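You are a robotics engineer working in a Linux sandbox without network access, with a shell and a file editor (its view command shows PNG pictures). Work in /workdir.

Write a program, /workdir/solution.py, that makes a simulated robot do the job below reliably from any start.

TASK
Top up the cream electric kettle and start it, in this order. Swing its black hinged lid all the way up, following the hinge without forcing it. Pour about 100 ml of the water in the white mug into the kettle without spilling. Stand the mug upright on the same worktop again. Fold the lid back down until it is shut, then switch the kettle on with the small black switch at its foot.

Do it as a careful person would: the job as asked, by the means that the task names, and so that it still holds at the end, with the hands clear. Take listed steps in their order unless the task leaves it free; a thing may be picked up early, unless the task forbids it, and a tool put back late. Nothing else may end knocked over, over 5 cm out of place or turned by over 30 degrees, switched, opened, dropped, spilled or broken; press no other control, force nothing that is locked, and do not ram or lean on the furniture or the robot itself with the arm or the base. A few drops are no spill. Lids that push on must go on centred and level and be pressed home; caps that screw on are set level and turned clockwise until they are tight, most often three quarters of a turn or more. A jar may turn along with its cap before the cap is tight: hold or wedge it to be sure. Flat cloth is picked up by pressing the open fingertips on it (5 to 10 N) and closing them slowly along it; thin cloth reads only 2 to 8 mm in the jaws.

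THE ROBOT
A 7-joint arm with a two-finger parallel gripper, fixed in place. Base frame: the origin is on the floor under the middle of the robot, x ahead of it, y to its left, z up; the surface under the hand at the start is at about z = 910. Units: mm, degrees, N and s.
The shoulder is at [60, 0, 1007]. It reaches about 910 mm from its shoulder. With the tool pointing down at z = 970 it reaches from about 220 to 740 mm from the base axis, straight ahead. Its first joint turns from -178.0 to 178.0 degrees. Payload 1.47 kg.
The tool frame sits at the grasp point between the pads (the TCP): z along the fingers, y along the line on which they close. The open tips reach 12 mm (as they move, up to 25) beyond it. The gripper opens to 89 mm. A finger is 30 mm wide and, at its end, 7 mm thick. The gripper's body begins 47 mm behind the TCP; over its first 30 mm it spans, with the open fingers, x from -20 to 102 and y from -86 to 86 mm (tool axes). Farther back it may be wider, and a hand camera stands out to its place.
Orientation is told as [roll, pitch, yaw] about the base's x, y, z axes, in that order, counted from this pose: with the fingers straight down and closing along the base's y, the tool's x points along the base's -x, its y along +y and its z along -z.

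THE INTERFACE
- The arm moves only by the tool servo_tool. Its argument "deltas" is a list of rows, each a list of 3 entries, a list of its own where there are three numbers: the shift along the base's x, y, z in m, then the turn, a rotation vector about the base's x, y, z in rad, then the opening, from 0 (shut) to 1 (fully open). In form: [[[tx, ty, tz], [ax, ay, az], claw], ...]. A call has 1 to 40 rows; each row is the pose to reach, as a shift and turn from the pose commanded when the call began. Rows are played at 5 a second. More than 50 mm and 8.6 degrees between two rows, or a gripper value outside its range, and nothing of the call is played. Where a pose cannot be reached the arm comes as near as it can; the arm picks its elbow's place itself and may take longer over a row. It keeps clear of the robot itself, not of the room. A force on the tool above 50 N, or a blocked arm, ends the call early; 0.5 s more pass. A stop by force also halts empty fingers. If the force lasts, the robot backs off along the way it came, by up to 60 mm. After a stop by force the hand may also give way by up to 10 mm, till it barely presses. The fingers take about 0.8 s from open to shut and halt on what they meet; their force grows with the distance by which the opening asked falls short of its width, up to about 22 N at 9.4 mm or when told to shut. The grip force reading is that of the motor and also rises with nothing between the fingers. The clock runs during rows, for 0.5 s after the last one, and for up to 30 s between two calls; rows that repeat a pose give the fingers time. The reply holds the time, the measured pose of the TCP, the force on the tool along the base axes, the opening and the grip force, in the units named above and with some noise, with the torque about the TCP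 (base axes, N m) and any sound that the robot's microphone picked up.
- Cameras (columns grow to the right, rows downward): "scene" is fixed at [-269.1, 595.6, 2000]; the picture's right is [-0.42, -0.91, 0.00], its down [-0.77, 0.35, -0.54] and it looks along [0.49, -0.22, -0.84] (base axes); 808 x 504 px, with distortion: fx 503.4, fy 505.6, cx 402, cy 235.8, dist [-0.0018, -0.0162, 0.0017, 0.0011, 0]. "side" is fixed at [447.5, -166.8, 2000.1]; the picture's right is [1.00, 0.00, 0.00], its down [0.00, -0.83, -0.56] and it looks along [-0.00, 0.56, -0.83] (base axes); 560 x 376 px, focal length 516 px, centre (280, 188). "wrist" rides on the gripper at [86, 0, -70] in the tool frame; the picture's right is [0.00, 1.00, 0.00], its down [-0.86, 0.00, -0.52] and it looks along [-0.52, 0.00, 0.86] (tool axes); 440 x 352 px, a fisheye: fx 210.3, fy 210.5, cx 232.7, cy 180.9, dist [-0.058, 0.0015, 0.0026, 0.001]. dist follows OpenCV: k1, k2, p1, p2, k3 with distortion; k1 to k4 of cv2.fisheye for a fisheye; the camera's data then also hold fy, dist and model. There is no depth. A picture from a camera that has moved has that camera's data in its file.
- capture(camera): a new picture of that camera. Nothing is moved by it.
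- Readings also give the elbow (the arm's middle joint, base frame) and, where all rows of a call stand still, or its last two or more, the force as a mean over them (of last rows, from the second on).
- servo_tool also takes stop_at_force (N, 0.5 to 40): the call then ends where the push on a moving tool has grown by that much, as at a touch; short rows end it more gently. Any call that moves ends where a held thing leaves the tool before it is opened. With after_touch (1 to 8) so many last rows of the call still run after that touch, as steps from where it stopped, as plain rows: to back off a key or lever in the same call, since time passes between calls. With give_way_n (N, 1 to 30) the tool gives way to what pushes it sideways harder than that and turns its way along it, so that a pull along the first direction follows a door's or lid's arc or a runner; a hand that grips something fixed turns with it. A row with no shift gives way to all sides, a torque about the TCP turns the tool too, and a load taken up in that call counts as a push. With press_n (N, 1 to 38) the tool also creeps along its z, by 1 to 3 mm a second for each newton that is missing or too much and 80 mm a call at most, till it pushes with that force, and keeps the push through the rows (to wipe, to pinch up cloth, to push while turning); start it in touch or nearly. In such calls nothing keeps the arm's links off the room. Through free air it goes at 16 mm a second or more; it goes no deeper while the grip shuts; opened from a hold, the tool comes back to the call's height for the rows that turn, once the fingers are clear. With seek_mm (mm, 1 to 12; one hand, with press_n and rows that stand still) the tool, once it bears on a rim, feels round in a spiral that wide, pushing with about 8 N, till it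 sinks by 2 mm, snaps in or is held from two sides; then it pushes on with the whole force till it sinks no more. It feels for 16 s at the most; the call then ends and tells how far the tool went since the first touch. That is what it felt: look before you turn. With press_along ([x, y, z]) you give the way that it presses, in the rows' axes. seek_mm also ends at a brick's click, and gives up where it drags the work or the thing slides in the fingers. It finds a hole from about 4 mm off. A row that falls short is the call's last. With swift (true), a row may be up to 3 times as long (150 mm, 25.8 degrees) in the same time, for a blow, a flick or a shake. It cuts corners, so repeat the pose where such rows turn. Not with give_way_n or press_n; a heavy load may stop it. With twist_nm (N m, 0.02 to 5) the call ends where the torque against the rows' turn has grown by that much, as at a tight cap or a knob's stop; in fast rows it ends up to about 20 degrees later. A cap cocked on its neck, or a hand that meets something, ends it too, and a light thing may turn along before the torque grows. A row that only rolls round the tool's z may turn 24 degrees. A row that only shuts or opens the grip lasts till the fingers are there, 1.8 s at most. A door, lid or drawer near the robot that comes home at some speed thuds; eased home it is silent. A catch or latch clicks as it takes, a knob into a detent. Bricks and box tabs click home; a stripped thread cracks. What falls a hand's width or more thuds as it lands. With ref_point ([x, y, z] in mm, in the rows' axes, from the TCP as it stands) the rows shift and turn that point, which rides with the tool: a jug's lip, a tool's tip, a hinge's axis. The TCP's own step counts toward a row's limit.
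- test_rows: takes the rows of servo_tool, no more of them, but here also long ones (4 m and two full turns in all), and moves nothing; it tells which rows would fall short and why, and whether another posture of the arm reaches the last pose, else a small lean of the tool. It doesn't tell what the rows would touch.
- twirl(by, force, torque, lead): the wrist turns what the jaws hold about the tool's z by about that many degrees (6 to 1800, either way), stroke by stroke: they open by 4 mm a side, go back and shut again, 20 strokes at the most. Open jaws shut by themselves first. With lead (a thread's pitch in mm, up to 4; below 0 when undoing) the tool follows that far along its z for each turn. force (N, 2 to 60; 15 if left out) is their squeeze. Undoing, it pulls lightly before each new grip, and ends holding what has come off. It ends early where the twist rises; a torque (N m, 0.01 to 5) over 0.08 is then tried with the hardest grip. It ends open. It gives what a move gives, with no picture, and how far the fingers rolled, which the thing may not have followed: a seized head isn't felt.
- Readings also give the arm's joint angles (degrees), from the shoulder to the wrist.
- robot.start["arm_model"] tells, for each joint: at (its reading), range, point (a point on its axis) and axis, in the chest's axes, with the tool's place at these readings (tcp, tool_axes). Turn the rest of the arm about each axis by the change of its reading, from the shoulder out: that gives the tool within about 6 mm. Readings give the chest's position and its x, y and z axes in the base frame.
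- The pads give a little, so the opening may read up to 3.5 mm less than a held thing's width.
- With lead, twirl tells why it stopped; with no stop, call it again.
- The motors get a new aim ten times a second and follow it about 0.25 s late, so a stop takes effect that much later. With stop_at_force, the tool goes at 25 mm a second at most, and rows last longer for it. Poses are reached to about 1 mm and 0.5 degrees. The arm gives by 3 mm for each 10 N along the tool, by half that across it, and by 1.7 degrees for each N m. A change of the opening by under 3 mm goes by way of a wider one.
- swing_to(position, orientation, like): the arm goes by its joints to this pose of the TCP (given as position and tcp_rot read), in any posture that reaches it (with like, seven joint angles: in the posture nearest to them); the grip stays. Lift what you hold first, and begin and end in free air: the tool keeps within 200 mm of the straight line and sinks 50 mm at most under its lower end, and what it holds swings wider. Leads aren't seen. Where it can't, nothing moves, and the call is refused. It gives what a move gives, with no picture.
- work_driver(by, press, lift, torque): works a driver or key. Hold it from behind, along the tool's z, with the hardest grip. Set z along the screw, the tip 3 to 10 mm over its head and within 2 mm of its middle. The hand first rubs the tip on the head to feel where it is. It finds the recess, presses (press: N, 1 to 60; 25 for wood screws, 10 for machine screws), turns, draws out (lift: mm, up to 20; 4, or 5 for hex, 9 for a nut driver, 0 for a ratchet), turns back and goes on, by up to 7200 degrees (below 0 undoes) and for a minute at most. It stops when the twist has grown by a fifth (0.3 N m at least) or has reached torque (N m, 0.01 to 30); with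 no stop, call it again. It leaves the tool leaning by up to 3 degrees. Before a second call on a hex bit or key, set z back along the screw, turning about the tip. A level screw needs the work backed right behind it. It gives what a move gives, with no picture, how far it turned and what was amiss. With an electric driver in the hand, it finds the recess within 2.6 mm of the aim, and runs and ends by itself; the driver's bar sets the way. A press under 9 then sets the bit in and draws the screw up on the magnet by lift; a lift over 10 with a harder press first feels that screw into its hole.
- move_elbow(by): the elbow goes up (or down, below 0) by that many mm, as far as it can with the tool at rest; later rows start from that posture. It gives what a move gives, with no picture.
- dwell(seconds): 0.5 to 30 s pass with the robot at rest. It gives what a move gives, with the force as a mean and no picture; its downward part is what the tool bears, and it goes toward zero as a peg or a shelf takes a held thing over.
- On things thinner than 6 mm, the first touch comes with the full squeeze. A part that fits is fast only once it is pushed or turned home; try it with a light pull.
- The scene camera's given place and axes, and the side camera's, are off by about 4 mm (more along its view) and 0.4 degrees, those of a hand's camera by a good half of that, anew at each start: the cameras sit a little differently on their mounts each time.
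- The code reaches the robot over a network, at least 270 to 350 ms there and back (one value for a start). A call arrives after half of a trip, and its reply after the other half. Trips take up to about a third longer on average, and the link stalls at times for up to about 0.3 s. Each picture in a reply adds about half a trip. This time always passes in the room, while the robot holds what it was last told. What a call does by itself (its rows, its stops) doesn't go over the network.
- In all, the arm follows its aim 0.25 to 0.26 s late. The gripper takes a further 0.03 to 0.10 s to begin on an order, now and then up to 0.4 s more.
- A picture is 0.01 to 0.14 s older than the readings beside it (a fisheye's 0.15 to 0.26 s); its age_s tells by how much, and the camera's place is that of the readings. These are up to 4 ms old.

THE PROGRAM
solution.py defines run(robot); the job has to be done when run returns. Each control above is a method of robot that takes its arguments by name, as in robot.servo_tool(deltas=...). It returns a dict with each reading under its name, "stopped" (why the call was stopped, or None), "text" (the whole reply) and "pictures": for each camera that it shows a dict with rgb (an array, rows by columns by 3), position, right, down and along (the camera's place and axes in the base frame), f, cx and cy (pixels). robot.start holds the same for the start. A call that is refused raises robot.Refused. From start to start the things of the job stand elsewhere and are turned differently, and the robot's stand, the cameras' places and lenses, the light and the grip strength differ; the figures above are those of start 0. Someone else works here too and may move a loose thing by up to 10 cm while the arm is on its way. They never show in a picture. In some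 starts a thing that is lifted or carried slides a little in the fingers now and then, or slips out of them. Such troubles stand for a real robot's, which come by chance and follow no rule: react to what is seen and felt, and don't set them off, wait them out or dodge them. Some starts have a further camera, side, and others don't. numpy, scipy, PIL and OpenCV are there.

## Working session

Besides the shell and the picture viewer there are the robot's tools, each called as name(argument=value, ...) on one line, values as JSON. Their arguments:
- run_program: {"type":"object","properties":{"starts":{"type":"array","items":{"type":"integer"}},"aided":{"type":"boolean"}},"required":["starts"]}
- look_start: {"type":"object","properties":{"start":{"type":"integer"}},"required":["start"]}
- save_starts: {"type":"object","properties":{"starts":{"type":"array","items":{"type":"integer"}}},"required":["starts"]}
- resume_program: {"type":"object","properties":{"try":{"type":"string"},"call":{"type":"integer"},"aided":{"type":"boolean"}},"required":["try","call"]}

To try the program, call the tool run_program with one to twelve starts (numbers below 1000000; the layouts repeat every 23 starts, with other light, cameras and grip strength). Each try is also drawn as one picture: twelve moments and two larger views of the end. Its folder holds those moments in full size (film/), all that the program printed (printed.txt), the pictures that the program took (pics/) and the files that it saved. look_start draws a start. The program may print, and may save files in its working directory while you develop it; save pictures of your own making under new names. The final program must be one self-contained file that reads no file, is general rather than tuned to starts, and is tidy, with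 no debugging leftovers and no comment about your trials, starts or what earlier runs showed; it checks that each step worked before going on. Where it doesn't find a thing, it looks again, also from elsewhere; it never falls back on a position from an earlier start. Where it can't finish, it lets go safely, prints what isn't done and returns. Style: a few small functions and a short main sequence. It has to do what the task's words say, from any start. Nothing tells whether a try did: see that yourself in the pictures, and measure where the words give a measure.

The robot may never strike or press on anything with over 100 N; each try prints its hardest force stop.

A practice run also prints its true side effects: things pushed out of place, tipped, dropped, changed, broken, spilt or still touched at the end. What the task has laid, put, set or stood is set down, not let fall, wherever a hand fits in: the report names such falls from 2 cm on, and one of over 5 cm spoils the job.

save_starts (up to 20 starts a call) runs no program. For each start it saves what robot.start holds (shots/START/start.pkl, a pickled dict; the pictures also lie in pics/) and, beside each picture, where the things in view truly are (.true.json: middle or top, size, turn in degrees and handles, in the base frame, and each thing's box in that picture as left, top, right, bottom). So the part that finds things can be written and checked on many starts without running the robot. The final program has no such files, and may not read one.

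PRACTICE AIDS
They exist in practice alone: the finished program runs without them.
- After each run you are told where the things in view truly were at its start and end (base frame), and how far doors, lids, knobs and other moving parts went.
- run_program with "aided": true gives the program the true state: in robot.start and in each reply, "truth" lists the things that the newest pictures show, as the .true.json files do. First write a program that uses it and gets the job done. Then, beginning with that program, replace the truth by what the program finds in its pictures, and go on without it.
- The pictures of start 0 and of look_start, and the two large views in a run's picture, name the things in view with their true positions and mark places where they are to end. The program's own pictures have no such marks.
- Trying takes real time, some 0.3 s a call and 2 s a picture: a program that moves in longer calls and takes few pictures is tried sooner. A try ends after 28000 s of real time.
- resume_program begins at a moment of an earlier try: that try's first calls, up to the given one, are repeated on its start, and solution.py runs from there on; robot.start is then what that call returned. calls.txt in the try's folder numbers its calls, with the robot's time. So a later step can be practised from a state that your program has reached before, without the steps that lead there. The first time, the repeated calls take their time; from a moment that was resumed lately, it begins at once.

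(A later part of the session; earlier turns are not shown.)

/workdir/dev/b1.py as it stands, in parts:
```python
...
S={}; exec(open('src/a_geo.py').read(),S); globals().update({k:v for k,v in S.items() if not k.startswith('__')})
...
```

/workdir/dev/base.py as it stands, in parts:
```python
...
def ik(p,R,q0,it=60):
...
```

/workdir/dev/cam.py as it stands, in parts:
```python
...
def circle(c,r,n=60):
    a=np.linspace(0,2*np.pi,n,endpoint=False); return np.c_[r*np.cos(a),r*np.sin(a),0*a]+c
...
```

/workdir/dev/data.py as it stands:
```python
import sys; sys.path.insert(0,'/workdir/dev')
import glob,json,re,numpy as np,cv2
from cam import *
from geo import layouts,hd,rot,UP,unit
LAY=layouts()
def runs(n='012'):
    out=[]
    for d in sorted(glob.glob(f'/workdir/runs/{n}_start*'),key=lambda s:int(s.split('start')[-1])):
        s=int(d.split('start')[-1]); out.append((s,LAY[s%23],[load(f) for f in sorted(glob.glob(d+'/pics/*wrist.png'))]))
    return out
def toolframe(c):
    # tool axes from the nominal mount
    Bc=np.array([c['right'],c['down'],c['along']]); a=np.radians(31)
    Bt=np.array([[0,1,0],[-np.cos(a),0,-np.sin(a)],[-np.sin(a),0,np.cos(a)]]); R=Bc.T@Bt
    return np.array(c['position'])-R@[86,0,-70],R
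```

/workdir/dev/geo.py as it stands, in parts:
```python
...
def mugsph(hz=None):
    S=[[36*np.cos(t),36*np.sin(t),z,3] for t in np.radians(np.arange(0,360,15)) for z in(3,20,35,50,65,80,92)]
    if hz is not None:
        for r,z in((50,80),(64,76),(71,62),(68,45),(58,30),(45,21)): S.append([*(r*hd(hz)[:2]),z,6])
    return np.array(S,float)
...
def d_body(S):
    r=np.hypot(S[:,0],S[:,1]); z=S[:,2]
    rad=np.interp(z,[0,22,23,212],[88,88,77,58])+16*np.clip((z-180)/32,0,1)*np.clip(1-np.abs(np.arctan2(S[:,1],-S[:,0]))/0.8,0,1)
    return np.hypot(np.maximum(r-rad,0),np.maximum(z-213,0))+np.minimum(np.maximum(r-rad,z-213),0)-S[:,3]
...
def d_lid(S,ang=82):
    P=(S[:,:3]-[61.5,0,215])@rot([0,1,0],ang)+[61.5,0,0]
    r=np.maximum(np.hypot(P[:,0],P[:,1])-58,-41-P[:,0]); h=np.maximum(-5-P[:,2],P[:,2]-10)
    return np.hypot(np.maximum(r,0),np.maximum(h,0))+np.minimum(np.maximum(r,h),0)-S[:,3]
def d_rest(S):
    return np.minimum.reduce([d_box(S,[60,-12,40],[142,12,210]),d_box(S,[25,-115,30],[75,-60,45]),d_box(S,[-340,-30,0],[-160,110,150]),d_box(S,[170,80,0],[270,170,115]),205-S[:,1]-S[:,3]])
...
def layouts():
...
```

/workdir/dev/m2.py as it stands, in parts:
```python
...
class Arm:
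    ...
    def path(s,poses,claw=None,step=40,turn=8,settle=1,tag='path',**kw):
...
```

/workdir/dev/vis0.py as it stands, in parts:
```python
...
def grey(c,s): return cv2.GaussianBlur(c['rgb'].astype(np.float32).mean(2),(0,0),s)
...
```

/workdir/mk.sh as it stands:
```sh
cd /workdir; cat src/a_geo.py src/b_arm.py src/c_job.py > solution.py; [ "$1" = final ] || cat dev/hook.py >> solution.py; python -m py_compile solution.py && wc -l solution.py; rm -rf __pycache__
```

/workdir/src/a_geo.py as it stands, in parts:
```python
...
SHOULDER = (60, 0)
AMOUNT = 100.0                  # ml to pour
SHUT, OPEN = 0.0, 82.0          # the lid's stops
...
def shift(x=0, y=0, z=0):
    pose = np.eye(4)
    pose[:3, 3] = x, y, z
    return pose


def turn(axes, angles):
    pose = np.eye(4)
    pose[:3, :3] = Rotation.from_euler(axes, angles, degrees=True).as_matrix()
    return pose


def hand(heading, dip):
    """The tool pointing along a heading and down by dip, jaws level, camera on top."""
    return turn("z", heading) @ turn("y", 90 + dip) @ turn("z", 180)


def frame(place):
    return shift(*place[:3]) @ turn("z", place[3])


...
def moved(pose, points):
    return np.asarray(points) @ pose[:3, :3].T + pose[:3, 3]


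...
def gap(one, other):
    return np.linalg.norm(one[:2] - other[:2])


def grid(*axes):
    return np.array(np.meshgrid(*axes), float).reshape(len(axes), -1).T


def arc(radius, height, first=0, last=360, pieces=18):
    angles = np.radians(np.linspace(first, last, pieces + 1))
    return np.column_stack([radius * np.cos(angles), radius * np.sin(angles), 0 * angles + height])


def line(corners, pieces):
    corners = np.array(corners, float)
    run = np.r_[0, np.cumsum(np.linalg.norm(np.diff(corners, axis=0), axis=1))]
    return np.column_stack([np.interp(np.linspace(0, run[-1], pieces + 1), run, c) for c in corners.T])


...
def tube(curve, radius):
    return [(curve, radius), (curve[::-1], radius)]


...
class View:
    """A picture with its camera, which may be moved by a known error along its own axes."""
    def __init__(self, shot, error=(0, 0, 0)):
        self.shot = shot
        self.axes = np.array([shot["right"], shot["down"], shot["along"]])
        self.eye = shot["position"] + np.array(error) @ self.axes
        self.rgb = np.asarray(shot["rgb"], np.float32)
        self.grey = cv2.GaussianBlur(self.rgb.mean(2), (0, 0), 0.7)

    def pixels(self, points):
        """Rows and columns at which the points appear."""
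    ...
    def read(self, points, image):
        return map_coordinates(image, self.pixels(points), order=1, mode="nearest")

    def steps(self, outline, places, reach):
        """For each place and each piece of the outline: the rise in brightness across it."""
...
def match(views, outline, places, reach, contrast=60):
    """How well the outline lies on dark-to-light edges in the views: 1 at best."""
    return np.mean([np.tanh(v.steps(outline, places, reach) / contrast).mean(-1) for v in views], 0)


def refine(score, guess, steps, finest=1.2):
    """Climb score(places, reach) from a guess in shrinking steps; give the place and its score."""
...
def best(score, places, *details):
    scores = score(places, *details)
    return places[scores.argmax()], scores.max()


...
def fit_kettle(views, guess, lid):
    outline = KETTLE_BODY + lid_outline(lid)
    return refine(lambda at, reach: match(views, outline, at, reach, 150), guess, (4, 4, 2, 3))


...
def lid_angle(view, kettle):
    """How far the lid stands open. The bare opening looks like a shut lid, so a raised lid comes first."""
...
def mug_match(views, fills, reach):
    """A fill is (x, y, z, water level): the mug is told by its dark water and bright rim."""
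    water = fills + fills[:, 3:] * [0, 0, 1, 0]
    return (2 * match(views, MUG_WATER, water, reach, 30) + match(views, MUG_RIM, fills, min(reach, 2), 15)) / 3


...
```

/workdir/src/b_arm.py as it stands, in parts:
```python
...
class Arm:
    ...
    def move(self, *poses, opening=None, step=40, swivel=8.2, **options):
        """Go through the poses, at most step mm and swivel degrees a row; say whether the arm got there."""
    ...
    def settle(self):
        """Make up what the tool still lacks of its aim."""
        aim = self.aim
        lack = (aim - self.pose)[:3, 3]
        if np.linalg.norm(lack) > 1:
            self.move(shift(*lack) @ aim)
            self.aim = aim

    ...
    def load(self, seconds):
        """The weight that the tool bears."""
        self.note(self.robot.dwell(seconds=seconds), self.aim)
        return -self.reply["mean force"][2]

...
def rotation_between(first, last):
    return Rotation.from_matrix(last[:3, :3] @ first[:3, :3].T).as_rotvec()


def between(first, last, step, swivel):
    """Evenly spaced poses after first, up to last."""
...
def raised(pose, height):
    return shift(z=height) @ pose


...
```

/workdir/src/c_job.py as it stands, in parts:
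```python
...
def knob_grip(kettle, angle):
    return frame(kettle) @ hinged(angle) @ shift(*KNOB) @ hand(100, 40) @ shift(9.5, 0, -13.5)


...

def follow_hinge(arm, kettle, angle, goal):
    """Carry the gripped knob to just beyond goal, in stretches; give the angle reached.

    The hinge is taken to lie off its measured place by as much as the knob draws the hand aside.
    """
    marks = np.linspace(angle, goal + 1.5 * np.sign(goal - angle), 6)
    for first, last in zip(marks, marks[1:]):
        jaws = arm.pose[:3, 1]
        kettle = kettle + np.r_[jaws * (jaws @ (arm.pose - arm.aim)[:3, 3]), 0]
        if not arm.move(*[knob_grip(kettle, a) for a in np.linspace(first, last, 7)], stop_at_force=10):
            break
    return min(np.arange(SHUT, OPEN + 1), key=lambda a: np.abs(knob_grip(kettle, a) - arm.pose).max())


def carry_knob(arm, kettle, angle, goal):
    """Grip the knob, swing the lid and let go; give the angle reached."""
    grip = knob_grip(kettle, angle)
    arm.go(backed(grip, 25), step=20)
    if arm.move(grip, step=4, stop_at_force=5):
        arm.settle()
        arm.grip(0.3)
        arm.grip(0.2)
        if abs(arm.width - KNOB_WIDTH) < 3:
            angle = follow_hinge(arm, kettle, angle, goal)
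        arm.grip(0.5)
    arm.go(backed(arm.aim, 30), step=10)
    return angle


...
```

```bash
cd /workdir && python - <<'EOF'
p='src/c_job.py'; s=open(p).read()
old=s[s.index("def follow_hinge"):s.index("def carry_knob")]
new='''def follow_hinge(arm, kettle, angle, goal):
    """Carry the gripped knob to just beyond goal, yielding to its sideways pull; give the angle reached."""
    marks = np.linspace(angle, goal + 2 * np.sign(goal - angle), 7)
    pull = (arm.pose - arm.aim)[:3, 3]
    for first, last in zip(marks, marks[1:]):
        jaws = arm.pose[:3, 1]
        kettle = kettle + np.r_[jaws * (jaws @ pull), 0]
        if not arm.move(*[knob_grip(kettle, a) for a in np.linspace(first, last, 6)], stop_at_force=12):
            break
        pull = GIVE * np.array(arm.reply["wrist_force"])
    arm.settle()
    return min(np.arange(SHUT, OPEN + 1), key=lambda a: np.abs(knob_grip(kettle, a) - arm.pose).max())


'''
s=s.replace(old,new); open(p,'w').write(s)
p='src/a_geo.py'; s=open(p).read()
s=s.replace("AMOUNT = 100.0 ","GIVE = 0.2                      # mm by which the arm gives for each N\nAMOUNT = 100.0 "); open(p,'w').write(s)
EOF
sh mk.sh final
cat > dev/vw.py <<'EOF'
import sys,glob,pickle; sys.path.insert(0,'/workdir/dev'); sys.path.insert(0,'/workdir')
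import numpy as np, cv2, solution as S, geo
np.set_printoptions(precision=1,suppress=True,linewidth=170)
LAY=geo.layouts()
def runs(*pats):
    for p in pats:
        for d in sorted(glob.glob('/workdir/runs/%s*'%p)):
            try: V=pickle.load(open(d+'/views.pkl','rb'))
            except Exception: continue
            if V: yield d.split('/')[-1],int(d.split('start')[1]),V
def place(T,name,off,dz):
    m=T[name]; y=np.radians(m['yaw']); return np.r_[np.array(m['centre'])-[off*np.cos(y),off*np.sin(y),dz],m['yaw']]
def draw(im,view,pts,col=(0,255,0),sc=1):
    r,c=view.pixels(pts)
    for a,b in zip(c.ravel(),r.ravel()): cv2.circle(im,(int(round((a+.5)*sc)),int(round((b+.5)*sc))),1,col,-1)
def sheet(ims,nc,out='/tmp/s.png'):
    while len(ims)%nc: ims.append(ims[0]*0)
    cv2.imwrite(out,np.vstack([np.hstack(ims[i:i+nc]) for i in range(0,len(ims),nc)])[...,::-1])
EOF
python - <<'EOF'
import sys; sys.path.insert(0,'/workdir/dev')
from vw import *
ims=[]
for name,s,V in runs('019_start100','019_start102'):
    print([(v[0],v[1]) for v in V] if s==100 else '')
    K=[v for v in V if 'find_kettle' in v[1] or 'look_at_lid' in v[1]]
    for v in (K[0],K[1],K[3],K[4]): ims.append(np.array(v[4]['rgb'],np.uint8))
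sheet(ims,4)
EOF
```

```text
680 solution.py
[(4, 'get_ready'), (6, 'swing_lid/find_kettle'), (8, 'swing_lid/look_at_lid'), (23, 'swing_lid/look_at_lid'), (25, 'find_mug/look_from'), (27, 'find_mug/look_from'), (29, 'find_mug/look_from'), (31, 'find_mug/look_from'), (33, 'shift_mug/look_from'), (44, 'find_mug/look_from'), (46, 'find_mug/look_from'), (48, 'find_mug/look_from'), (50, 'lift_mug/look_from'), (54, 'lift_mug'), (56, 'lift_mug'), (58, 'pour'), (63, 'put_mug_back'), (65, 'put_mug_back'), (67, 'put_mug_back/look_from'), (74, 'swing_lid/find_kettle'), (77, 'swing_lid/look_at_lid'), (91, 'swing_lid/look_at_lid'), (94, 'switch_on/find_kettle'), (96, 'switch_on/look_from'), (103, 'switch_on/look_from')]
```

View /tmp/s.png

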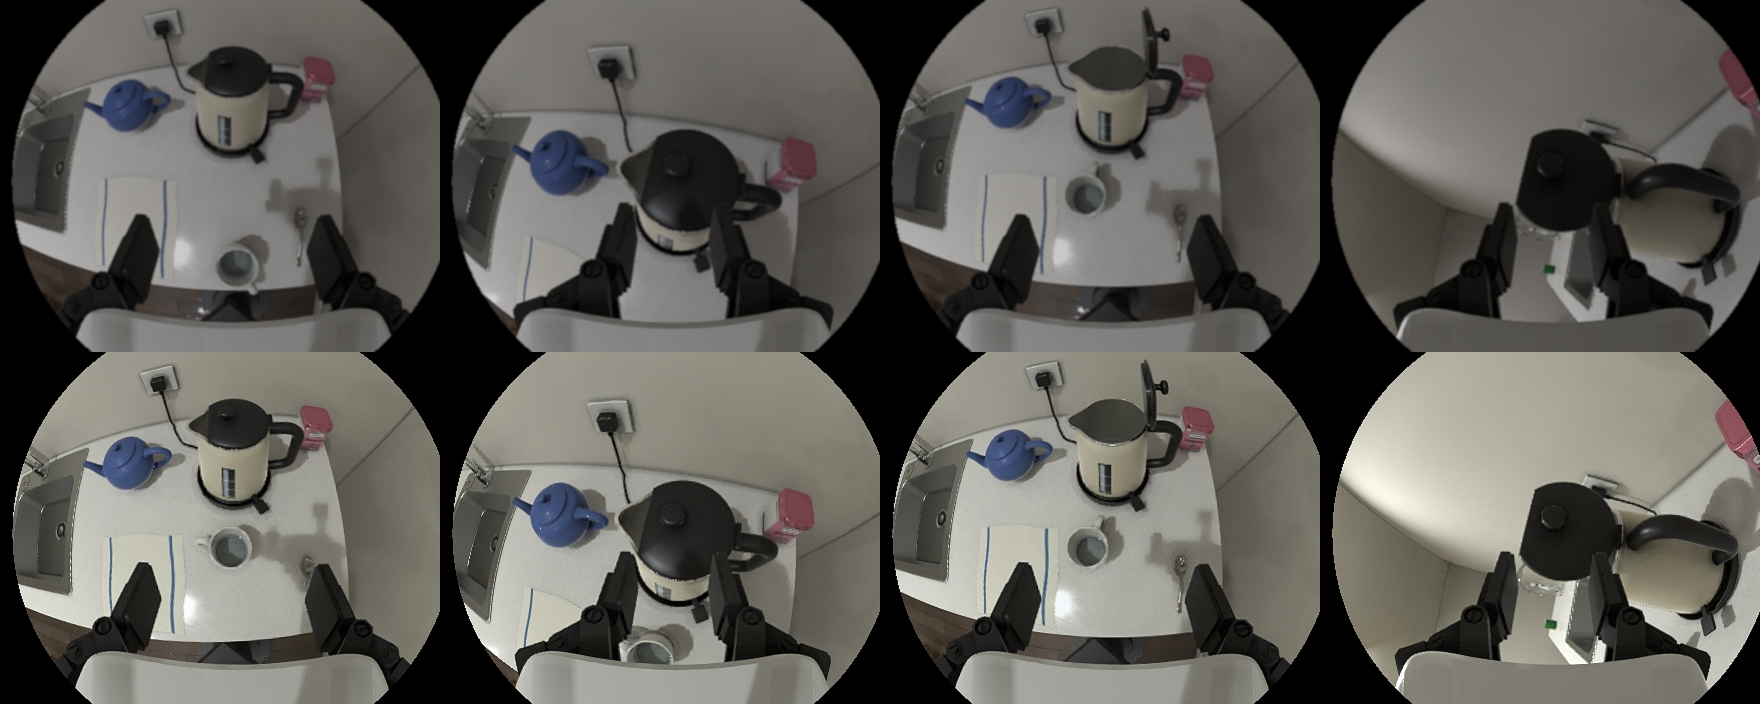

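```bash
cd /workdir && python - <<'EOF'
p='src/a_geo.py'; s=open(p).read()
s=s.replace("""        self.grey = cv2.GaussianBlur(self.rgb.mean(2), (0, 0), 0.7)
""","""        grey = cv2.GaussianBlur(self.rgb.mean(2), (0, 0), 0.7)
        self.grey = grey * 185 / max(np.percentile(grey, 90), 1)
""")
open(p,'w').write(s)
EOF
sh mk.sh final; cat dev/b1.py | head -40; cat > dev/b4.py <<'EOF'
from vw import *
import collections
R=collections.defaultdict(list); rng=np.random.default_rng(0)
for name,s,V in runs('017','019'):
    kp,ky,_,_=LAY[s%23]; n=collections.Counter()
    for no,who,pose,err,shot,T in V:
        if not('find_kettle' in who or 'look_at_lid' in who or 'switch_on' in who) or 'kettle' not in T: continue
        k=place(T,'kettle',31.5,114); k[2]=910; op=T['kettle lid']['centre'][2]>1150; v=S.View(shot,err)
        lid=82*(op and 'look_at' in who); key=(who.split('/')[-1],op)
        f,sc=S.fit_kettle([v],k+[2,-2,0,1],lid)
        a=rng.uniform(0,6.3); r=rng.uniform(25,60); g,sf=S.fit_kettle([v],k+[r*np.cos(a),r*np.sin(a),0,0],lid)
        R[key].append([sc,sf if S.gap(g,k)>4 else np.nan,*S.moved(np.linalg.inv(S.frame(k)),f[:3]),S.lid_angle(v,f) if 'look_at' in who else 0,np.percentile(v.rgb.mean(2),90)])
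np.set_printoptions(precision=2)
for key,r in R.items():
    r=np.array(r); print(key,len(r),'\n min',np.nanmin(r,0),'\n max',np.nanmax(r,0))
EOF
cd dev && python b4.py
```

```text
681 solution.py
from data import *
import pickle,time
from types import SimpleNamespace
S={}; exec(open('src/a_geo.py').read(),S); globals().update({k:v for k,v in S.items() if not k.startswith('__')})
np.set_printoptions(precision=1,suppress=True,linewidth=170)
if __name__=='__main__':
  D=[];E=[]
  for s in range(80):
    st=pickle.load(open(f'shots/{s}/start.pkl','rb')); L=LAY[s%23]; T=np.r_[L[0],L[1]]
    tool=shift(*st['position'])@turn('xyz',st['tcp_rot'])@turn('y',180)
    d,sc=camera_error(View(st['pictures']['wrist']),tool,st['gripper_width']); D.append([*d,sc])
    t=time.time(); r=[]
    for names in(list(st['pictures']),['scene','wrist'],['scene']):
        p,sc=spot_kettle([View(st['pictures'][n]) for n in names]); r+=[gap(p,T),abs(wrap(p[3]-T[3])),sc]
    E.append(r)
  D=np.array(D); np.set_printoptions(precision=2); print(np.percentile(D[:,3],[0,10,50,90])); g=D[D[:,3]>np.median(D[:,3])*.8]; print(len(g),g.mean(0),g.std(0)); print(np.max(E,0),np.min(E,0),time.time()-t)Traceback (most recent call last):
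  File "/workdir/dev/b4.py", line 1, in <module>
    from vw import *
  File "/workdir/dev/vw.py", line 4, in <module>
    LAY=geo.layouts()
  File "/workdir/dev/geo.py", line 45, in layouts
    k=th['kettle'];m=th['white mug']
      ~~^^^^^^^^^^
KeyError: 'kettle'
```

```bash
cd /workdir && python dev/b4.py; python dev/b1.py
```

```text
('find_kettle', False) 19 
 min [  0.22   0.01  -2.13  -2.85  -0.67   0.   138.67] 
 max [  0.3    0.05   2.09   1.14   1.23   0.   210.33]
('look_from', False) 26 
 min [  0.25   0.02  -1.74  -1.44  -2.37  -0.5  144.  ] 
 max [  0.33   0.17   1.68   1.35   3.07   0.   217.33]
('look_from', True) 8 
 min [  0.23   0.02   1.08   0.38   0.74  82.   139.33] 
 max [  0.26   0.15   3.27   1.85   1.49  83.   200.67]
('find_kettle', True) 9 
 min [  0.18   0.01  -1.07   0.07  -2.81   0.   141.33] 
 max [  0.24   0.05   2.9    2.98  -0.42   0.   202.67]
('look_at_lid', False) 11 
 min [  0.26   0.02  -2.91  -1.49   1.08  -0.5  133.33] 
 max [  0.34   0.09   0.52   1.3    2.53   0.   186.33]
('look_at_lid', True) 11 
 min [  0.18   0.02   0.34  -0.55  -0.64  81.   125.  ] 
 max [  0.23   0.16   2.92   2.15   2.33  83.   207.67]
[0.26 0.32 0.36 0.41]
78 [0.46 0.27 0.84 0.37] [1.38 1.5  2.42 0.03]
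[10.81  3.63  0.59 15.62  4.24  0.61 23.75 71.11  0.63] [1.47 0.34 0.4  1.47 0.02 0.36 2.39 0.04 0.44] 2.544872522354126
```

```bash
cd /workdir && cat > dev/b5.py <<'EOF'
from vw import *
ims=[]
for name,s,V in runs('019_start103','019_start100'):
    H=[v for v in V if v[1].split('/')[0] in('lift_mug','pour','put_mug_back')]
    m=place(H[1][5],'white mug',18,47); G=np.linalg.inv(H[1][2])@S.frame(m)
    for i in (0,2,3,6):
        no,who,pose,err,shot,T=H[i]; v=S.View(shot,err); M=pose@G if i else S.frame(place(T,'white mug',18,47))
        im=cv2.resize(np.clip(v.rgb*v.grey.mean()/v.rgb.mean(),0,255).astype(np.uint8)[30:340,110:350],None,fx=1.8,fy=1.8,interpolation=cv2.INTER_CUBIC)
        for c in (S.arc(39,0,pieces=40),S.arc(40,95,pieces=40)):
            r,cc=v.pixels(S.moved(M,c))
            for a,b in zip(cc,r): cv2.circle(im,(int((a-110+.5)*1.8),int((b-30+.5)*1.8)),1,(255,0,0),-1)
        ims.append(im)
sheet(ims,4)
EOF
python dev/b5.py
```

```text
(no output)
```

View /tmp/s.png

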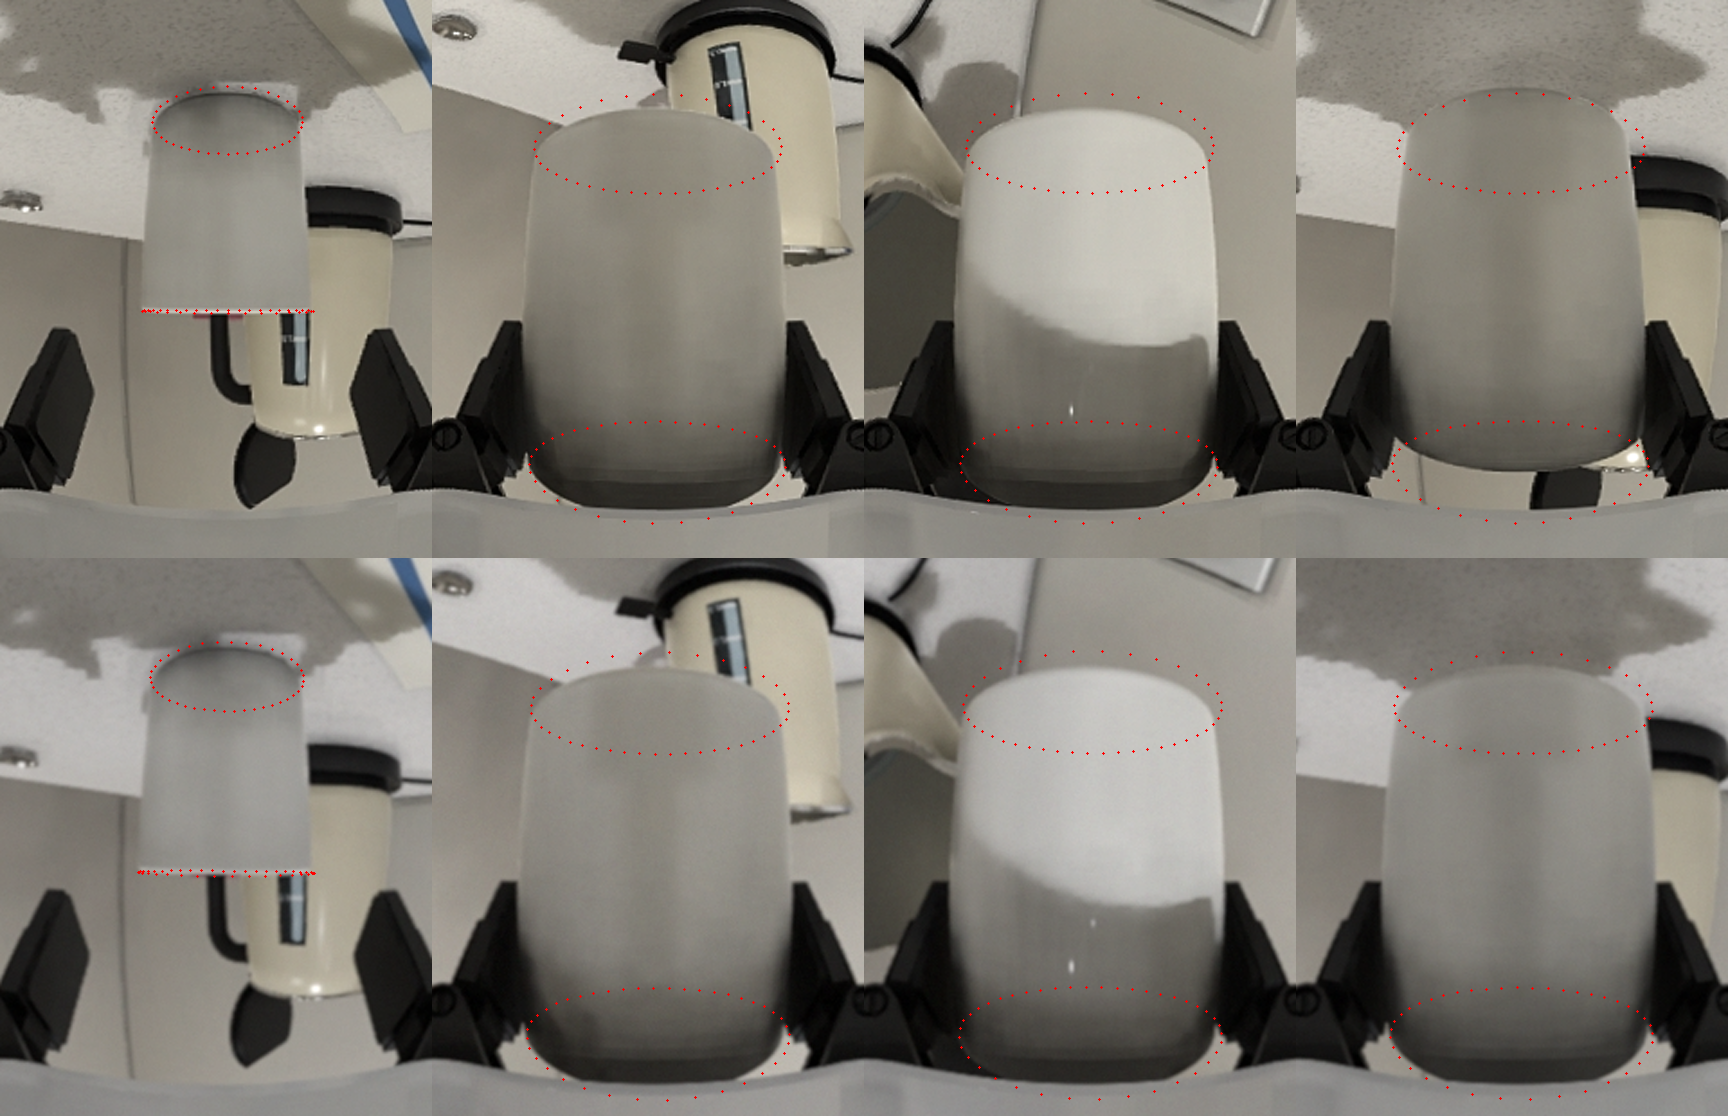

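```bash
cd /workdir && cat > dev/b6.py <<'EOF'
from vw import *
import copy
from scipy.optimize import minimize
D=[]
for name,s,V in runs('017','019'):
    H=[v for v in V if v[1].split('/')[0] in('lift_mug','pour','put_mug_back') and 'white mug' in v[5]]
    m=place(H[1][5],'white mug',18,47); m[3]=LAY[s%23][1]+50; G=np.linalg.inv(H[1][2])@S.frame(m); c0=S.moved(np.linalg.inv(H[1][2]),H[1][5]['white mug']['centre'])
    for i,(no,who,pose,err,shot,T) in enumerate(H):
        d=S.moved(np.linalg.inv(pose),T['white mug']['centre'])-c0
        M=pose@G
        if i==0: p=place(T,'white mug',18,47); p[3]=m[3]; M=S.frame(p); d=d*0
        D.append((name,i,S.View(shot,err),M,np.linalg.inv(G)[:3,:3]@d,T['white mug']['tilt'],pose,np.array(T['white mug']['centre']),S.moved(np.linalg.inv(G),c0)))
def outline(rb,zb,rr,zr,r1,r2):
    return [(S.arc(rb,zb,105,255,12),0),(S.arc(rr,zr,105,255,12),0),*S.tube(S.line([[0,0,8],[0,0,30]],3),r1),*S.tube(S.line([[0,0,30],[0,0,52]],3),r2)]
def edges(v,o,at,reach,con=12): return np.tanh(np.abs(v.steps(o,at,reach))/con).mean(-1)
def within(v,P):
    w=copy.copy(v); w.eye=S.moved(np.linalg.inv(P),v.eye); w.axes=v.axes@P[:3,:3]; return w
if __name__=='__main__':
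    U=[d for d in D if np.abs(d[4]).max()<1.6 and d[1]>0]; print(len(D),len(U))
    W=[within(d[2],d[3]) for d in U]
    f=lambda o:np.mean([edges(w,o,np.zeros(4),0.8,25) for w in W])
    for rb in(36,37,38,39,40): print('base',rb,np.array([100*f([(S.arc(rb,z,105,255,12),0)]) for z in range(-1,7)]))
    for rb in(36,37,38,39,40): print('rim',rb,np.array([100*f([(S.arc(rb,z,105,255,12),0)]) for z in range(89,98)]))
    for z in(8,24,40): print('side',z,np.array([100*f(S.tube(S.line([[0,0,z],[0,0,z+14]],3),r)) for r in np.arange(36,42,.5)]))
EOF
python dev/b6.py
```

```text
50 33
base 36 [24.4 37.7 52.9 54.4 43.1 28.7 19.1 15.1]
base 37 [18.7 26.2 41.9 56.1 55.7 41.8 29.  21.4]
base 38 [14.4 17.9 26.  44.4 54.4 50.6 37.7 26.9]
base 39 [13.5 15.1 17.5 28.  45.1 49.8 42.2 31.8]
base 40 [12.1 13.  13.7 17.8 30.9 43.2 43.  33.4]
rim 36 [17.7 18.5 24.6 31.7 39.3 46.3 51.7 51.3 47.7]
rim 37 [18.9 24.4 32.2 41.2 49.4 57.7 59.3 51.3 47.6]
rim 38 [25.2 31.9 42.8 53.2 63.6 65.2 57.2 49.3 41.1]
rim 39 [34.8 45.8 58.4 69.6 70.4 62.8 49.  39.8 30.7]
rim 40 [43.6 58.6 69.6 73.3 65.  50.2 37.5 29.7 20.5]
side 8 [13.5 17.2 22.3 28.8 36.  41.7 49.5 53.9 54.  51.6 44.3 35.6]
side 24 [10.7 12.5 16.  20.2 25.4 32.1 37.5 42.2 42.2 41.  37.3 32.1]
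side 40 [ 7.6  9.  12.  16.5 20.8 25.8 30.1 35.9 40.6 42.1 42.1 40.8]
```

```bash
cd /workdir && cat > dev/b7.py <<'EOF'
from b6 import *
PIV=S.shift(z=70)@S.turn('x',90)
O=[(S.moved(np.linalg.inv(PIV),c),r) for c,r in [(S.arc(37,2.5,105,255,14),0),(S.arc(39.6,92.3,105,255,14),0),*S.tube(S.line([[0,0,8],[0,0,54]],8),40.2)]]
def fit(v,M,con=15):
    w=within(v,M@PIV); f=lambda at,reach:edges(w,O,at,reach,con)
    g,_=S.best(f,S.grid(range(-6,19,3),range(-21,7,3),0,range(-9,10,3)),1.5)
    g,sc=S.refine(f,g,(1,1,1,1),0.8)
    return M@PIV@S.frame(g)@np.linalg.inv(PIV),g,sc
import time
for name,i,v,M,d,tilt,pose,c,c0 in D:
    t=time.time(); F,g,sc=fit(v,M); t=time.time()-t
    if i==0: c0=S.moved(np.linalg.inv(M),c)
    e=M[:3,:3].T@(S.moved(F,c0)-c)
    F2,g2,sf=fit(v,M@S.shift(*[(30,0),(0,14),(-25,10)][i%3]))
    print(name[4:],i,'true',d,tilt,'fit',g,'%.2f'%sc,'err',e,'tilt %.1f'%np.degrees(np.arccos(F[2,2])),'| off %.2f %.0f'%(sf,np.linalg.norm((F2-F)[:3,3])))
print(t)
EOF
python dev/b7.py | sed 's/  */ /g'
```

```text
start1 0 true [0. 0. 0.] 0 fit [ 2.2 1.8 0.5 -3.6] 0.78 err [ 0.7 -0.5 0.8] tilt 3.6 | off 0.55 11
start1 1 true [0. 0. 0.] 0 fit [-1.2 0.3 0.3 2.3] 0.89 err [-0.3 -0.3 1. ] tilt 2.3 | off 0.36 21
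start1 2 true [ 1.4 0.5 -6.1] 48 fit [ 2.8 -5.1 0.5 -3.2] 0.90 err [ 0. -1. 0.1] tilt 49.4 | off 0.44 33
start20 0 true [0. 0. 0.] 0 fit [-1.7 -0.2 0.8 -0.9] 0.75 err [-2.1 -0.8 -0.4] tilt 0.9 | off 0.47 16
start20 1 true [0. 0. 0.] 0 fit [ 1.4 0.4 0.2 -0.9] 0.70 err [ 1. -0.2 0.1] tilt 0.9 | off 0.33 18
start20 2 true [-0.6 -0.7 0.7] 48 fit [-2.2 -0.4 0.7 4.3] 0.85 err [-0. -0. 0.2] tilt 46.6 | off 0.46 32
start6 0 true [0. 0. 0.] 0 fit [ 4. 3. -0.3 -1.8] 0.73 err [3.3 0.3 2.4] tilt 1.8 | off 0.51 6
start6 1 true [0. 0. 0.] 0 fit [-1.6 0.2 -0.7 2.3] 0.88 err [-0.7 0.7 0.9] tilt 2.3 | off 0.34 22
start6 2 true [-0. -0.1 0.6] 48 fit [-1.4 0.2 -0.3 0.4] 0.93 err [-1.3 0.5 -0.2] tilt 47.7 | off 0.46 33
start9 0 true [0. 0. 0.] 0 fit [-1. -0.2 0.9 -1.2] 0.75 err [-1.5 -0.9 -0.6] tilt 1.2 | off 0.51 9
start9 1 true [0. 0. 0.] 0 fit [-1.3 -1.6 0.3 2.3] 0.87 err [-0.4 -0.3 -0.9] tilt 2.3 | off 0.35 18
start9 2 true [0.4 0.1 0.5] 48 fit [-0.6 -0.2 0.3 1.4] 0.92 err [-0.4 -0.4 -0.2] tilt 47.4 | off 0.47 35
start100 0 true [0. 0. 0.] 0 fit [ 2. 1.4 1.1 -1.9] 0.72 err [ 1.2 -1.1 0.9] tilt 1.9 | off 0.47 15
start100 1 true [0. 0. 0.] 0 fit [-1.3 -0.6 1.4 2.3] 0.85 err [-0.4 -1.4 0.1] tilt 2.3 | off 0.39 25
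start100 2 true [-0.5 -0.4 1.3] 0 fit [-1.1 -0.3 1.6 1.6] 0.82 err [-0. -1.2 -1.1] tilt 1.7 | off 0.52 33
start100 3 true [-0.2 -0. 0.7] 48 fit [-0.8 0.2 1.5 1.7] 0.92 err [ 0. -1.4 -0. ] tilt 47.4 | off 0.53 14
start100 4 true [-0.6 -0.7 1. ] 48 fit [-0.9 0.3 1.1 1.6] 0.91 err [ 0.3 -0.4 -0.2] tilt 47.6 | off 0.35 31
start100 5 true [ 0. -0.2 0.2] 1 fit [-0.6 -0.3 1.5 0.7] 0.81 err [-0.4 -1.3 -0.3] tilt 0.8 | off 0.52 33
start100 6 true [-0.7 -0.2 1.3] 1 fit [-0.4 0.2 1.4 -0.1] 0.83 err [ 0.2 -1.2 -1.1] tilt 0.5 | off 0.35 25
start101 0 true [0. 0. 0.] 0 fit [-2.9 1.3 0.3 -2.2] 0.76 err [-3.8 -0.3 0.7] tilt 2.2 | off 0.55 11
start101 1 true [0. 0. 0.] 0 fit [-1.3 -0.4 1.8 1.3] 0.88 err [-0.8 -1.8 0. ] tilt 1.3 | off 0.47 27
start101 2 true [ 0.5 -0.5 -0.1] 0 fit [-0.3 -0.7 2.2 1. ] 0.80 err [-0.4 -1.7 -0.3] tilt 1.0 | off 0.50 33
start101 3 true [ 0.3 -0.6 0.2] 48 fit [-0. 0.4 1.6 0.1] 0.95 err [-0.3 -0.9 0.2] tilt 47.5 | off 0.53 12
start101 4 true [ 0.4 -0.8 -0. ] 48 fit [0.4 0.5 1.6 0.2] 0.94 err [ 0. -0.8 0.6] tilt 47.6 | off 0.34 23
start101 5 true [ 1.2 0.1 -0.1] 0 fit [ 1. -0.2 2.1 -0. ] 0.79 err [-0.2 -2.2 -0.1] tilt 0.2 | off 0.52 32
start101 6 true [ 0.8 -1. -0. ] 0 fit [-0.6 -0.1 1.9 1.4] 0.84 err [-0.8 -1. 0.3] tilt 1.2 | off 0.32 22
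start102 0 true [0. 0. 0.] 0 fit [ 0.4 2.1 -0.3 -1.8] 0.77 err [-0.3 0.3 1.6] tilt 1.8 | off 0.53 9
start102 1 true [0. 0. 0.] 0 fit [0.8 0.1 0. 0.9] 0.68 err [ 1.1 -0. 0.4] tilt 0.9 | off 0.32 23
start102 2 true [ 0.3 0.4 -0.5] 0 fit [ 0.1 -1.3 0.3 -0.7] 0.80 err [-0.4 -0.7 -1. ] tilt 0.8 | off 0.51 29
start102 3 true [0.4 0.6 0.3] 48 fit [-1.1 -0.2 0. 2.8] 0.90 err [-0.4 -0.6 0.4] tilt 46.8 | off 0.51 15
start102 4 true [0.9 0.3 0.2] 48 fit [-2.1 -0.1 0.2 5.3] 0.85 err [-0.9 -0.5 1.3] tilt 46.1 | off 0.28 14
start102 5 true [0.6 1.2 0.6] 0 fit [-0.9 -0.9 0.2 0.9] 0.80 err [-1.2 -1.4 -1.2] tilt 0.6 | off 0.54 33
start102 6 true [-0. 0.2 0.5] 0 fit [ 0. -0.9 0.3 -0.4] 0.79 err [-0.1 -0.4 -1.5] tilt 0.6 | off 0.31 26
start103 0 true [0. 0. 0.] 0 fit [ 0.8 1.6 0.6 -2.8] 0.77 err [-0.3 -0.6 0.8] tilt 2.8 | off 0.55 13
start103 1 true [0. 0. 0.] 0 fit [-2. 0.5 1.2 2.7] 0.89 err [-0.9 -1.2 1.3] tilt 2.7 | off 0.32 16
start103 2 true [ 0.2 -0.1 0.3] 0 fit [-0.9 -0.2 1.6 1.5] 0.82 err [-0.5 -1.4 -0.1] tilt 1.5 | off 0.53 29
start103 3 true [-0.5 -0.5 0.9] 48 fit [-0.4 0.7 0.9 1. ] 0.94 err [ 0.5 -0.4 0.2] tilt 47.4 | off 0.48 14
start103 4 true [2.5 0.7 0.6] 48 fit [1.4 1.6 0.7 2.4] 0.91 err [-0.2 -1.4 1.8] tilt 47.1 | off 0.30 19
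start103 5 true [ 5.4 1.2 -3.6] 3 fit [ 3.1 -4.3 2.3 5.4] 0.81 err [-0.3 -3.6 0.9] tilt 5.5 | off 0.58 35
start103 6 true [ 5.1 0.9 -7.7] 3 fit [ 4.1 -8.7 1.6 1.5] 0.79 err [-0.4 -2.4 -0.6] tilt 1.6 | off 0.43 10
start104 0 true [0. 0. 0.] 0 fit [ 0.5 0. -1.5 -1.9] 0.76 err [-0.3 1.5 -0.5] tilt 1.9 | off 0.54 8
start104 1 true [0. 0. 0.] 0 fit [-1. -0.3 -1.8 4.2] 0.68 err [0.7 1.8 1. ] tilt 4.2 | off 0.38 15
start104 2 true [ 0.3 1.8 -1.4] 1 fit [ 1.3 -1.5 -2.2 -1.6] 0.82 err [ 0.3 0.3 -0.6] tilt 1.6 | off 0.57 31
start104 3 true [ 0. 1.7 -1.7] 49 fit [-0.7 -2. -2.1 1.6] 0.87 err [-0. 0.4 0.1] tilt 47.0 | off 0.52 17
start104 4 true [ 0.3 1.5 -0.7] 49 fit [-1. -1.9 -2. 1.8] 0.88 err [-0.6 0.5 -0.6] tilt 47.3 | off 0.38 13
start104 5 true [ 0.2 1.1 -1.4] 1 fit [ 1.4 -1.6 -2.2 -1.7] 0.82 err [ 0.5 1.1 -0.6] tilt 1.6 | off 0.57 32
start104 6 true [-0.2 1.5 -8. ] 3 fit [-1.2 -5.9 -1.2 -1.5] 0.78 err [-1.6 -0.3 1.7] tilt 1.5 | off 0.39 17
start105 0 true [0. 0. 0.] 0 fit [ 1.8 2.6 -0.3 -2. ] 0.77 err [1. 0.3 2.1] tilt 2.0 | off 0.52 8
start105 1 true [0. 0. 0.] 0 fit [-0.3 -0.2 -0.7 1.5] 0.85 err [0.3 0.7 0.3] tilt 1.5 | off 0.38 18
start105 2 true [-0.4 0.1 -0.4] 0 fit [ 0.7 -0.1 -0.7 0.1] 0.79 err [1.1 0.6 0.3] tilt 0.1 | off 0.56 36
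0.08108067512512207
```

```bash
cd /workdir && cat > dev/b8.py <<'EOF'
from b6 import *
O0=[(S.arc(37,2.5,105,255,14),0),(S.arc(39.6,92.3,105,255,14),0),*S.tube(S.line([[0,0,8],[0,0,54]],8),40.2)]
def fit(v,M,con=15):
    O=[(S.moved(M,c),r) for c,r in O0]; f=lambda at,reach:edges(v,O,at,reach,con)
    g,_=S.best(f,S.grid(*[range(-15,16,3)]*3,0),1.5)
    g,sc=S.refine(f,g,(1,1,1,0),0.8)
    return S.shift(*g[:3])@M,sc
R=[]
for name,i,v,M,d,tilt,pose,c,c0 in D:
    F,sc=fit(v,M)
    if i==0: c0=S.moved(np.linalg.inv(M),c)
    e=M[:3,:3].T@(S.moved(F,c0)-c)
    F3,s3=fit(v,M@S.shift(-5,2,12))
    F2,sf=fit(v,M@S.shift(*[(40,0),(0,25),(-35,10)][len(R)%3]))
    R.append([i,sc,*e,np.linalg.norm((F3-F)[:3,3]),sf,np.linalg.norm((F2-M@S.shift(*[(40,0),(0,25),(-35,10)][len(R)%3]))[:3,3])])
R=np.array(R); np.set_printoptions(precision=2)
for sel in (R[:,0]==0,R[:,0]>0): print(R[sel].min(0),'\n',R[sel].max(0))
print('kettle check')
import collections; K=collections.defaultdict(list); rng=np.random.default_rng(1); L=[]
for name,s,V in runs('017','019'):
    kp,ky,_,_=LAY[s%23]; k=np.r_[kp,ky]
    for j,(no,who,pose,err,shot,T) in enumerate([v for v in V if v[1].split('/')[0] in('lift_mug','pour')]):
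        v=S.View(shot,err); f,sc=S.fit_kettle([v],k+[2,1,1,0],82); a=rng.uniform(0,6.3); r=rng.uniform(25,60); k2=k+[r*np.cos(a),r*np.sin(a),0,0]; g,sf=S.fit_kettle([v],k2,82)
        K[who if who=='pour' else (who,j)].append([sc,S.gap(f,k),sf,S.gap(g,k2)])
    M=[v for v in V if v[1]=='find_mug/look_from'][1:]
    for a in range(0,len(M)-2,3):
        vs=[S.View(m[4],m[3]) for m in M[a:a+3]]; m=place(M[a][5],'white mug',18,47); g=np.r_[m[:2]+2,912,46]
        f,sc=S.refine(lambda at,reach:S.mug_match(vs,at,reach),g,(3,3,0,4))
        rim,sr=S.refine(lambda at,reach:S.match(vs,S.MUG_RIM,at,reach,15),np.r_[f[:3],0],(1,1,2,0),1.0)
        h,sh=S.refine(lambda at,reach:S.mug_match(vs,at,reach),g,(3,3,2,4))
        L.append([f[2]+f[3]-910,sc,rim[2]-910,sr,f[2]+f[3]-rim[2],h[2]-910,h[3],sh])
for key,r in K.items(): r=np.array(r); print(key,len(r),r.min(0),r.max(0))
L=np.array(L); print(len(L),L.mean(0),L.std(0),L.min(0),L.max(0),sep='\n')
EOF
python dev/b8.py
```

```text
[ 0.    0.71 -2.42 -1.37  0.28  0.02  0.43  9.48] 
 [ 0.    0.77  4.11  1.48  3.39  5.04  0.73 26.76]
[ 1.    0.69 -1.53 -3.21 -1.71  0.01  0.36  8.42] 
 [ 6.    0.95  1.25  1.83  1.68 11.54  0.91 26.64]
kettle check
('lift_mug/look_from', 0) 10 [0.1  5.34 0.03 3.64] [ 0.13 12.06  0.06 21.09]
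('lift_mug', 1) 10 [0.05 1.2  0.03 8.17] [ 0.07  7.39  0.06 22.66]
pour 9 [0.09 0.36 0.02 0.69] [ 0.12  3.29  0.08 21.68]
('lift_mug', 2) 6 [0.13 0.56 0.01 6.29] [ 0.17  2.59  0.09 23.29]
21
[48.15  0.53  0.74  0.84 47.42  0.32 47.64  0.54]
[0.91 0.02 0.48 0.03 1.07 0.96 1.23 0.02]
[46.62  0.49  0.08  0.79 44.97 -1.23 44.37  0.5 ]
[50.22  0.56  2.14  0.91 49.75  2.59 49.66  0.59]
```

```bash
cd /workdir && cat > dev/reach3.py <<'EOF'
from vw import *
import base
np.set_printoptions(precision=0)
def solve(pose,q):
    for _ in range(10):
        q=q.copy(); q[2]*=0.4; q,e=base.ik(pose[:3,3],pose[:3,:3],q)
    return q,e
def mugpose(tilt,TAB):
    TAB=np.array(TAB,float); x,y,z,az=[np.interp(tilt,TAB[:,0],c) for c in TAB.T[1:]]
    return S.shift(x,y,z)@S.turn('z',az)@S.turn('y',tilt)@S.shift(-37,0,-95)@S.turn('z',65)
TAB=((30,-35,-90,315,-22),(48,-14,-8,284,-33),(56,-12,2,264,-35),(65,-11,6,253,-37),(76,-11,6,248,-39),(88,-11,6,251,-40))
st=S.frame([-50,-200,0,50]); out=[]
Ms=[S.raised(st,200),*S.between(S.raised(st,200),mugpose(30,TAB),40,90),*S.between(mugpose(30,TAB),mugpose(48,TAB),30,90),*[mugpose(t,TAB) for t in (52,56,60,65,76,82,88)]]
for M in Ms:
    P=M@S.SIDE_GRIP; H=geo.place(geo.hand(78),P[:3,3],P[:3,:3]); G=geo.place(geo.mugsph(20),M[:3,3],M[:3,:3])
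    row=[np.degrees(np.arccos(M[2,2])),min(geo.d_body(H).min(),geo.d_rest(H).min()),geo.d_lid(H).min(),geo.d_body(G).min(),geo.d_lid(G).min()]
    for i,far in ((13,0),(13,15),(6,0)):
        kp,ky,_,_=LAY[i]; k=np.r_[kp,ky]; q,e=solve(S.frame(k)@S.shift(0,far,0)@P,np.array([50,25,0,70,-35,60,-80.])); row+=[q[3] if e<1 else -1,q[5]]
    out.append(row)
print(np.array(out))
print([round(np.degrees(np.linalg.norm(S.rotation_between(mugpose(t,TAB),mugpose(t+8.2,TAB)))),2) for t in (40,44,48,56,65,75)])
EOF
python dev/reach3.py
```

```text
[[  0. 135. 161.  81. 100. 104.  69. 101.  68. 128.  63.]
 [  6. 123. 148.  65.  86.  98.  66.  95.  66. 123.  60.]
 [ 12. 116. 130.  52.  79.  92.  64.  89.  64. 119.  57.]
 [ 18. 112. 113.  47.  77.  86.  62.  82.  62. 114.  54.]
 [ 24.  99. 101.  40.  78.  79.  60.  75.  61. 109.  52.]
 [ 30.  88.  95.  36.  78.  72.  59.  68.  60. 105.  49.]
 [ 34.  70.  84.  22.  67.  69.  57.  63.  58. 102.  46.]
 [ 39.  56.  78.  15.  61.  65.  55.  59.  57. 100.  43.]
 [ 44.  46.  76.  10.  55.  60.  54.  53.  56.  98.  41.]
 [ 48.  40.  72.  13.  49.  54.  53.  45.  56.  95.  38.]
 [ 52.  32.  63.  14.  47.  58.  48.  50.  50.  97.  34.]
 [ 56.  25.  55.  11.  46.  62.  43.  55.  45.  99.  29.]
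 [ 60.  22.  51.  14.  44.  65.  39.  59.  40. 101.  25.]
 [ 65.  19.  46.  14.  42.  69.  33.  64.  35. 103.  20.]
 [ 76.  20.  37.  21.  35.  78.  21.  73.  23. 109.   9.]
 [ 82.  24.  33.  28.  32.  81.  15.  76.  16. 111.   3.]
 [ 88.  25.  29.  35.  28.  83.  10.  79.  10. 113.  -3.]]
[np.float64(9.57), np.float64(8.91), np.float64(8.45), np.float64(8.4), np.float64(8.33), np.float64(8.24)]
```

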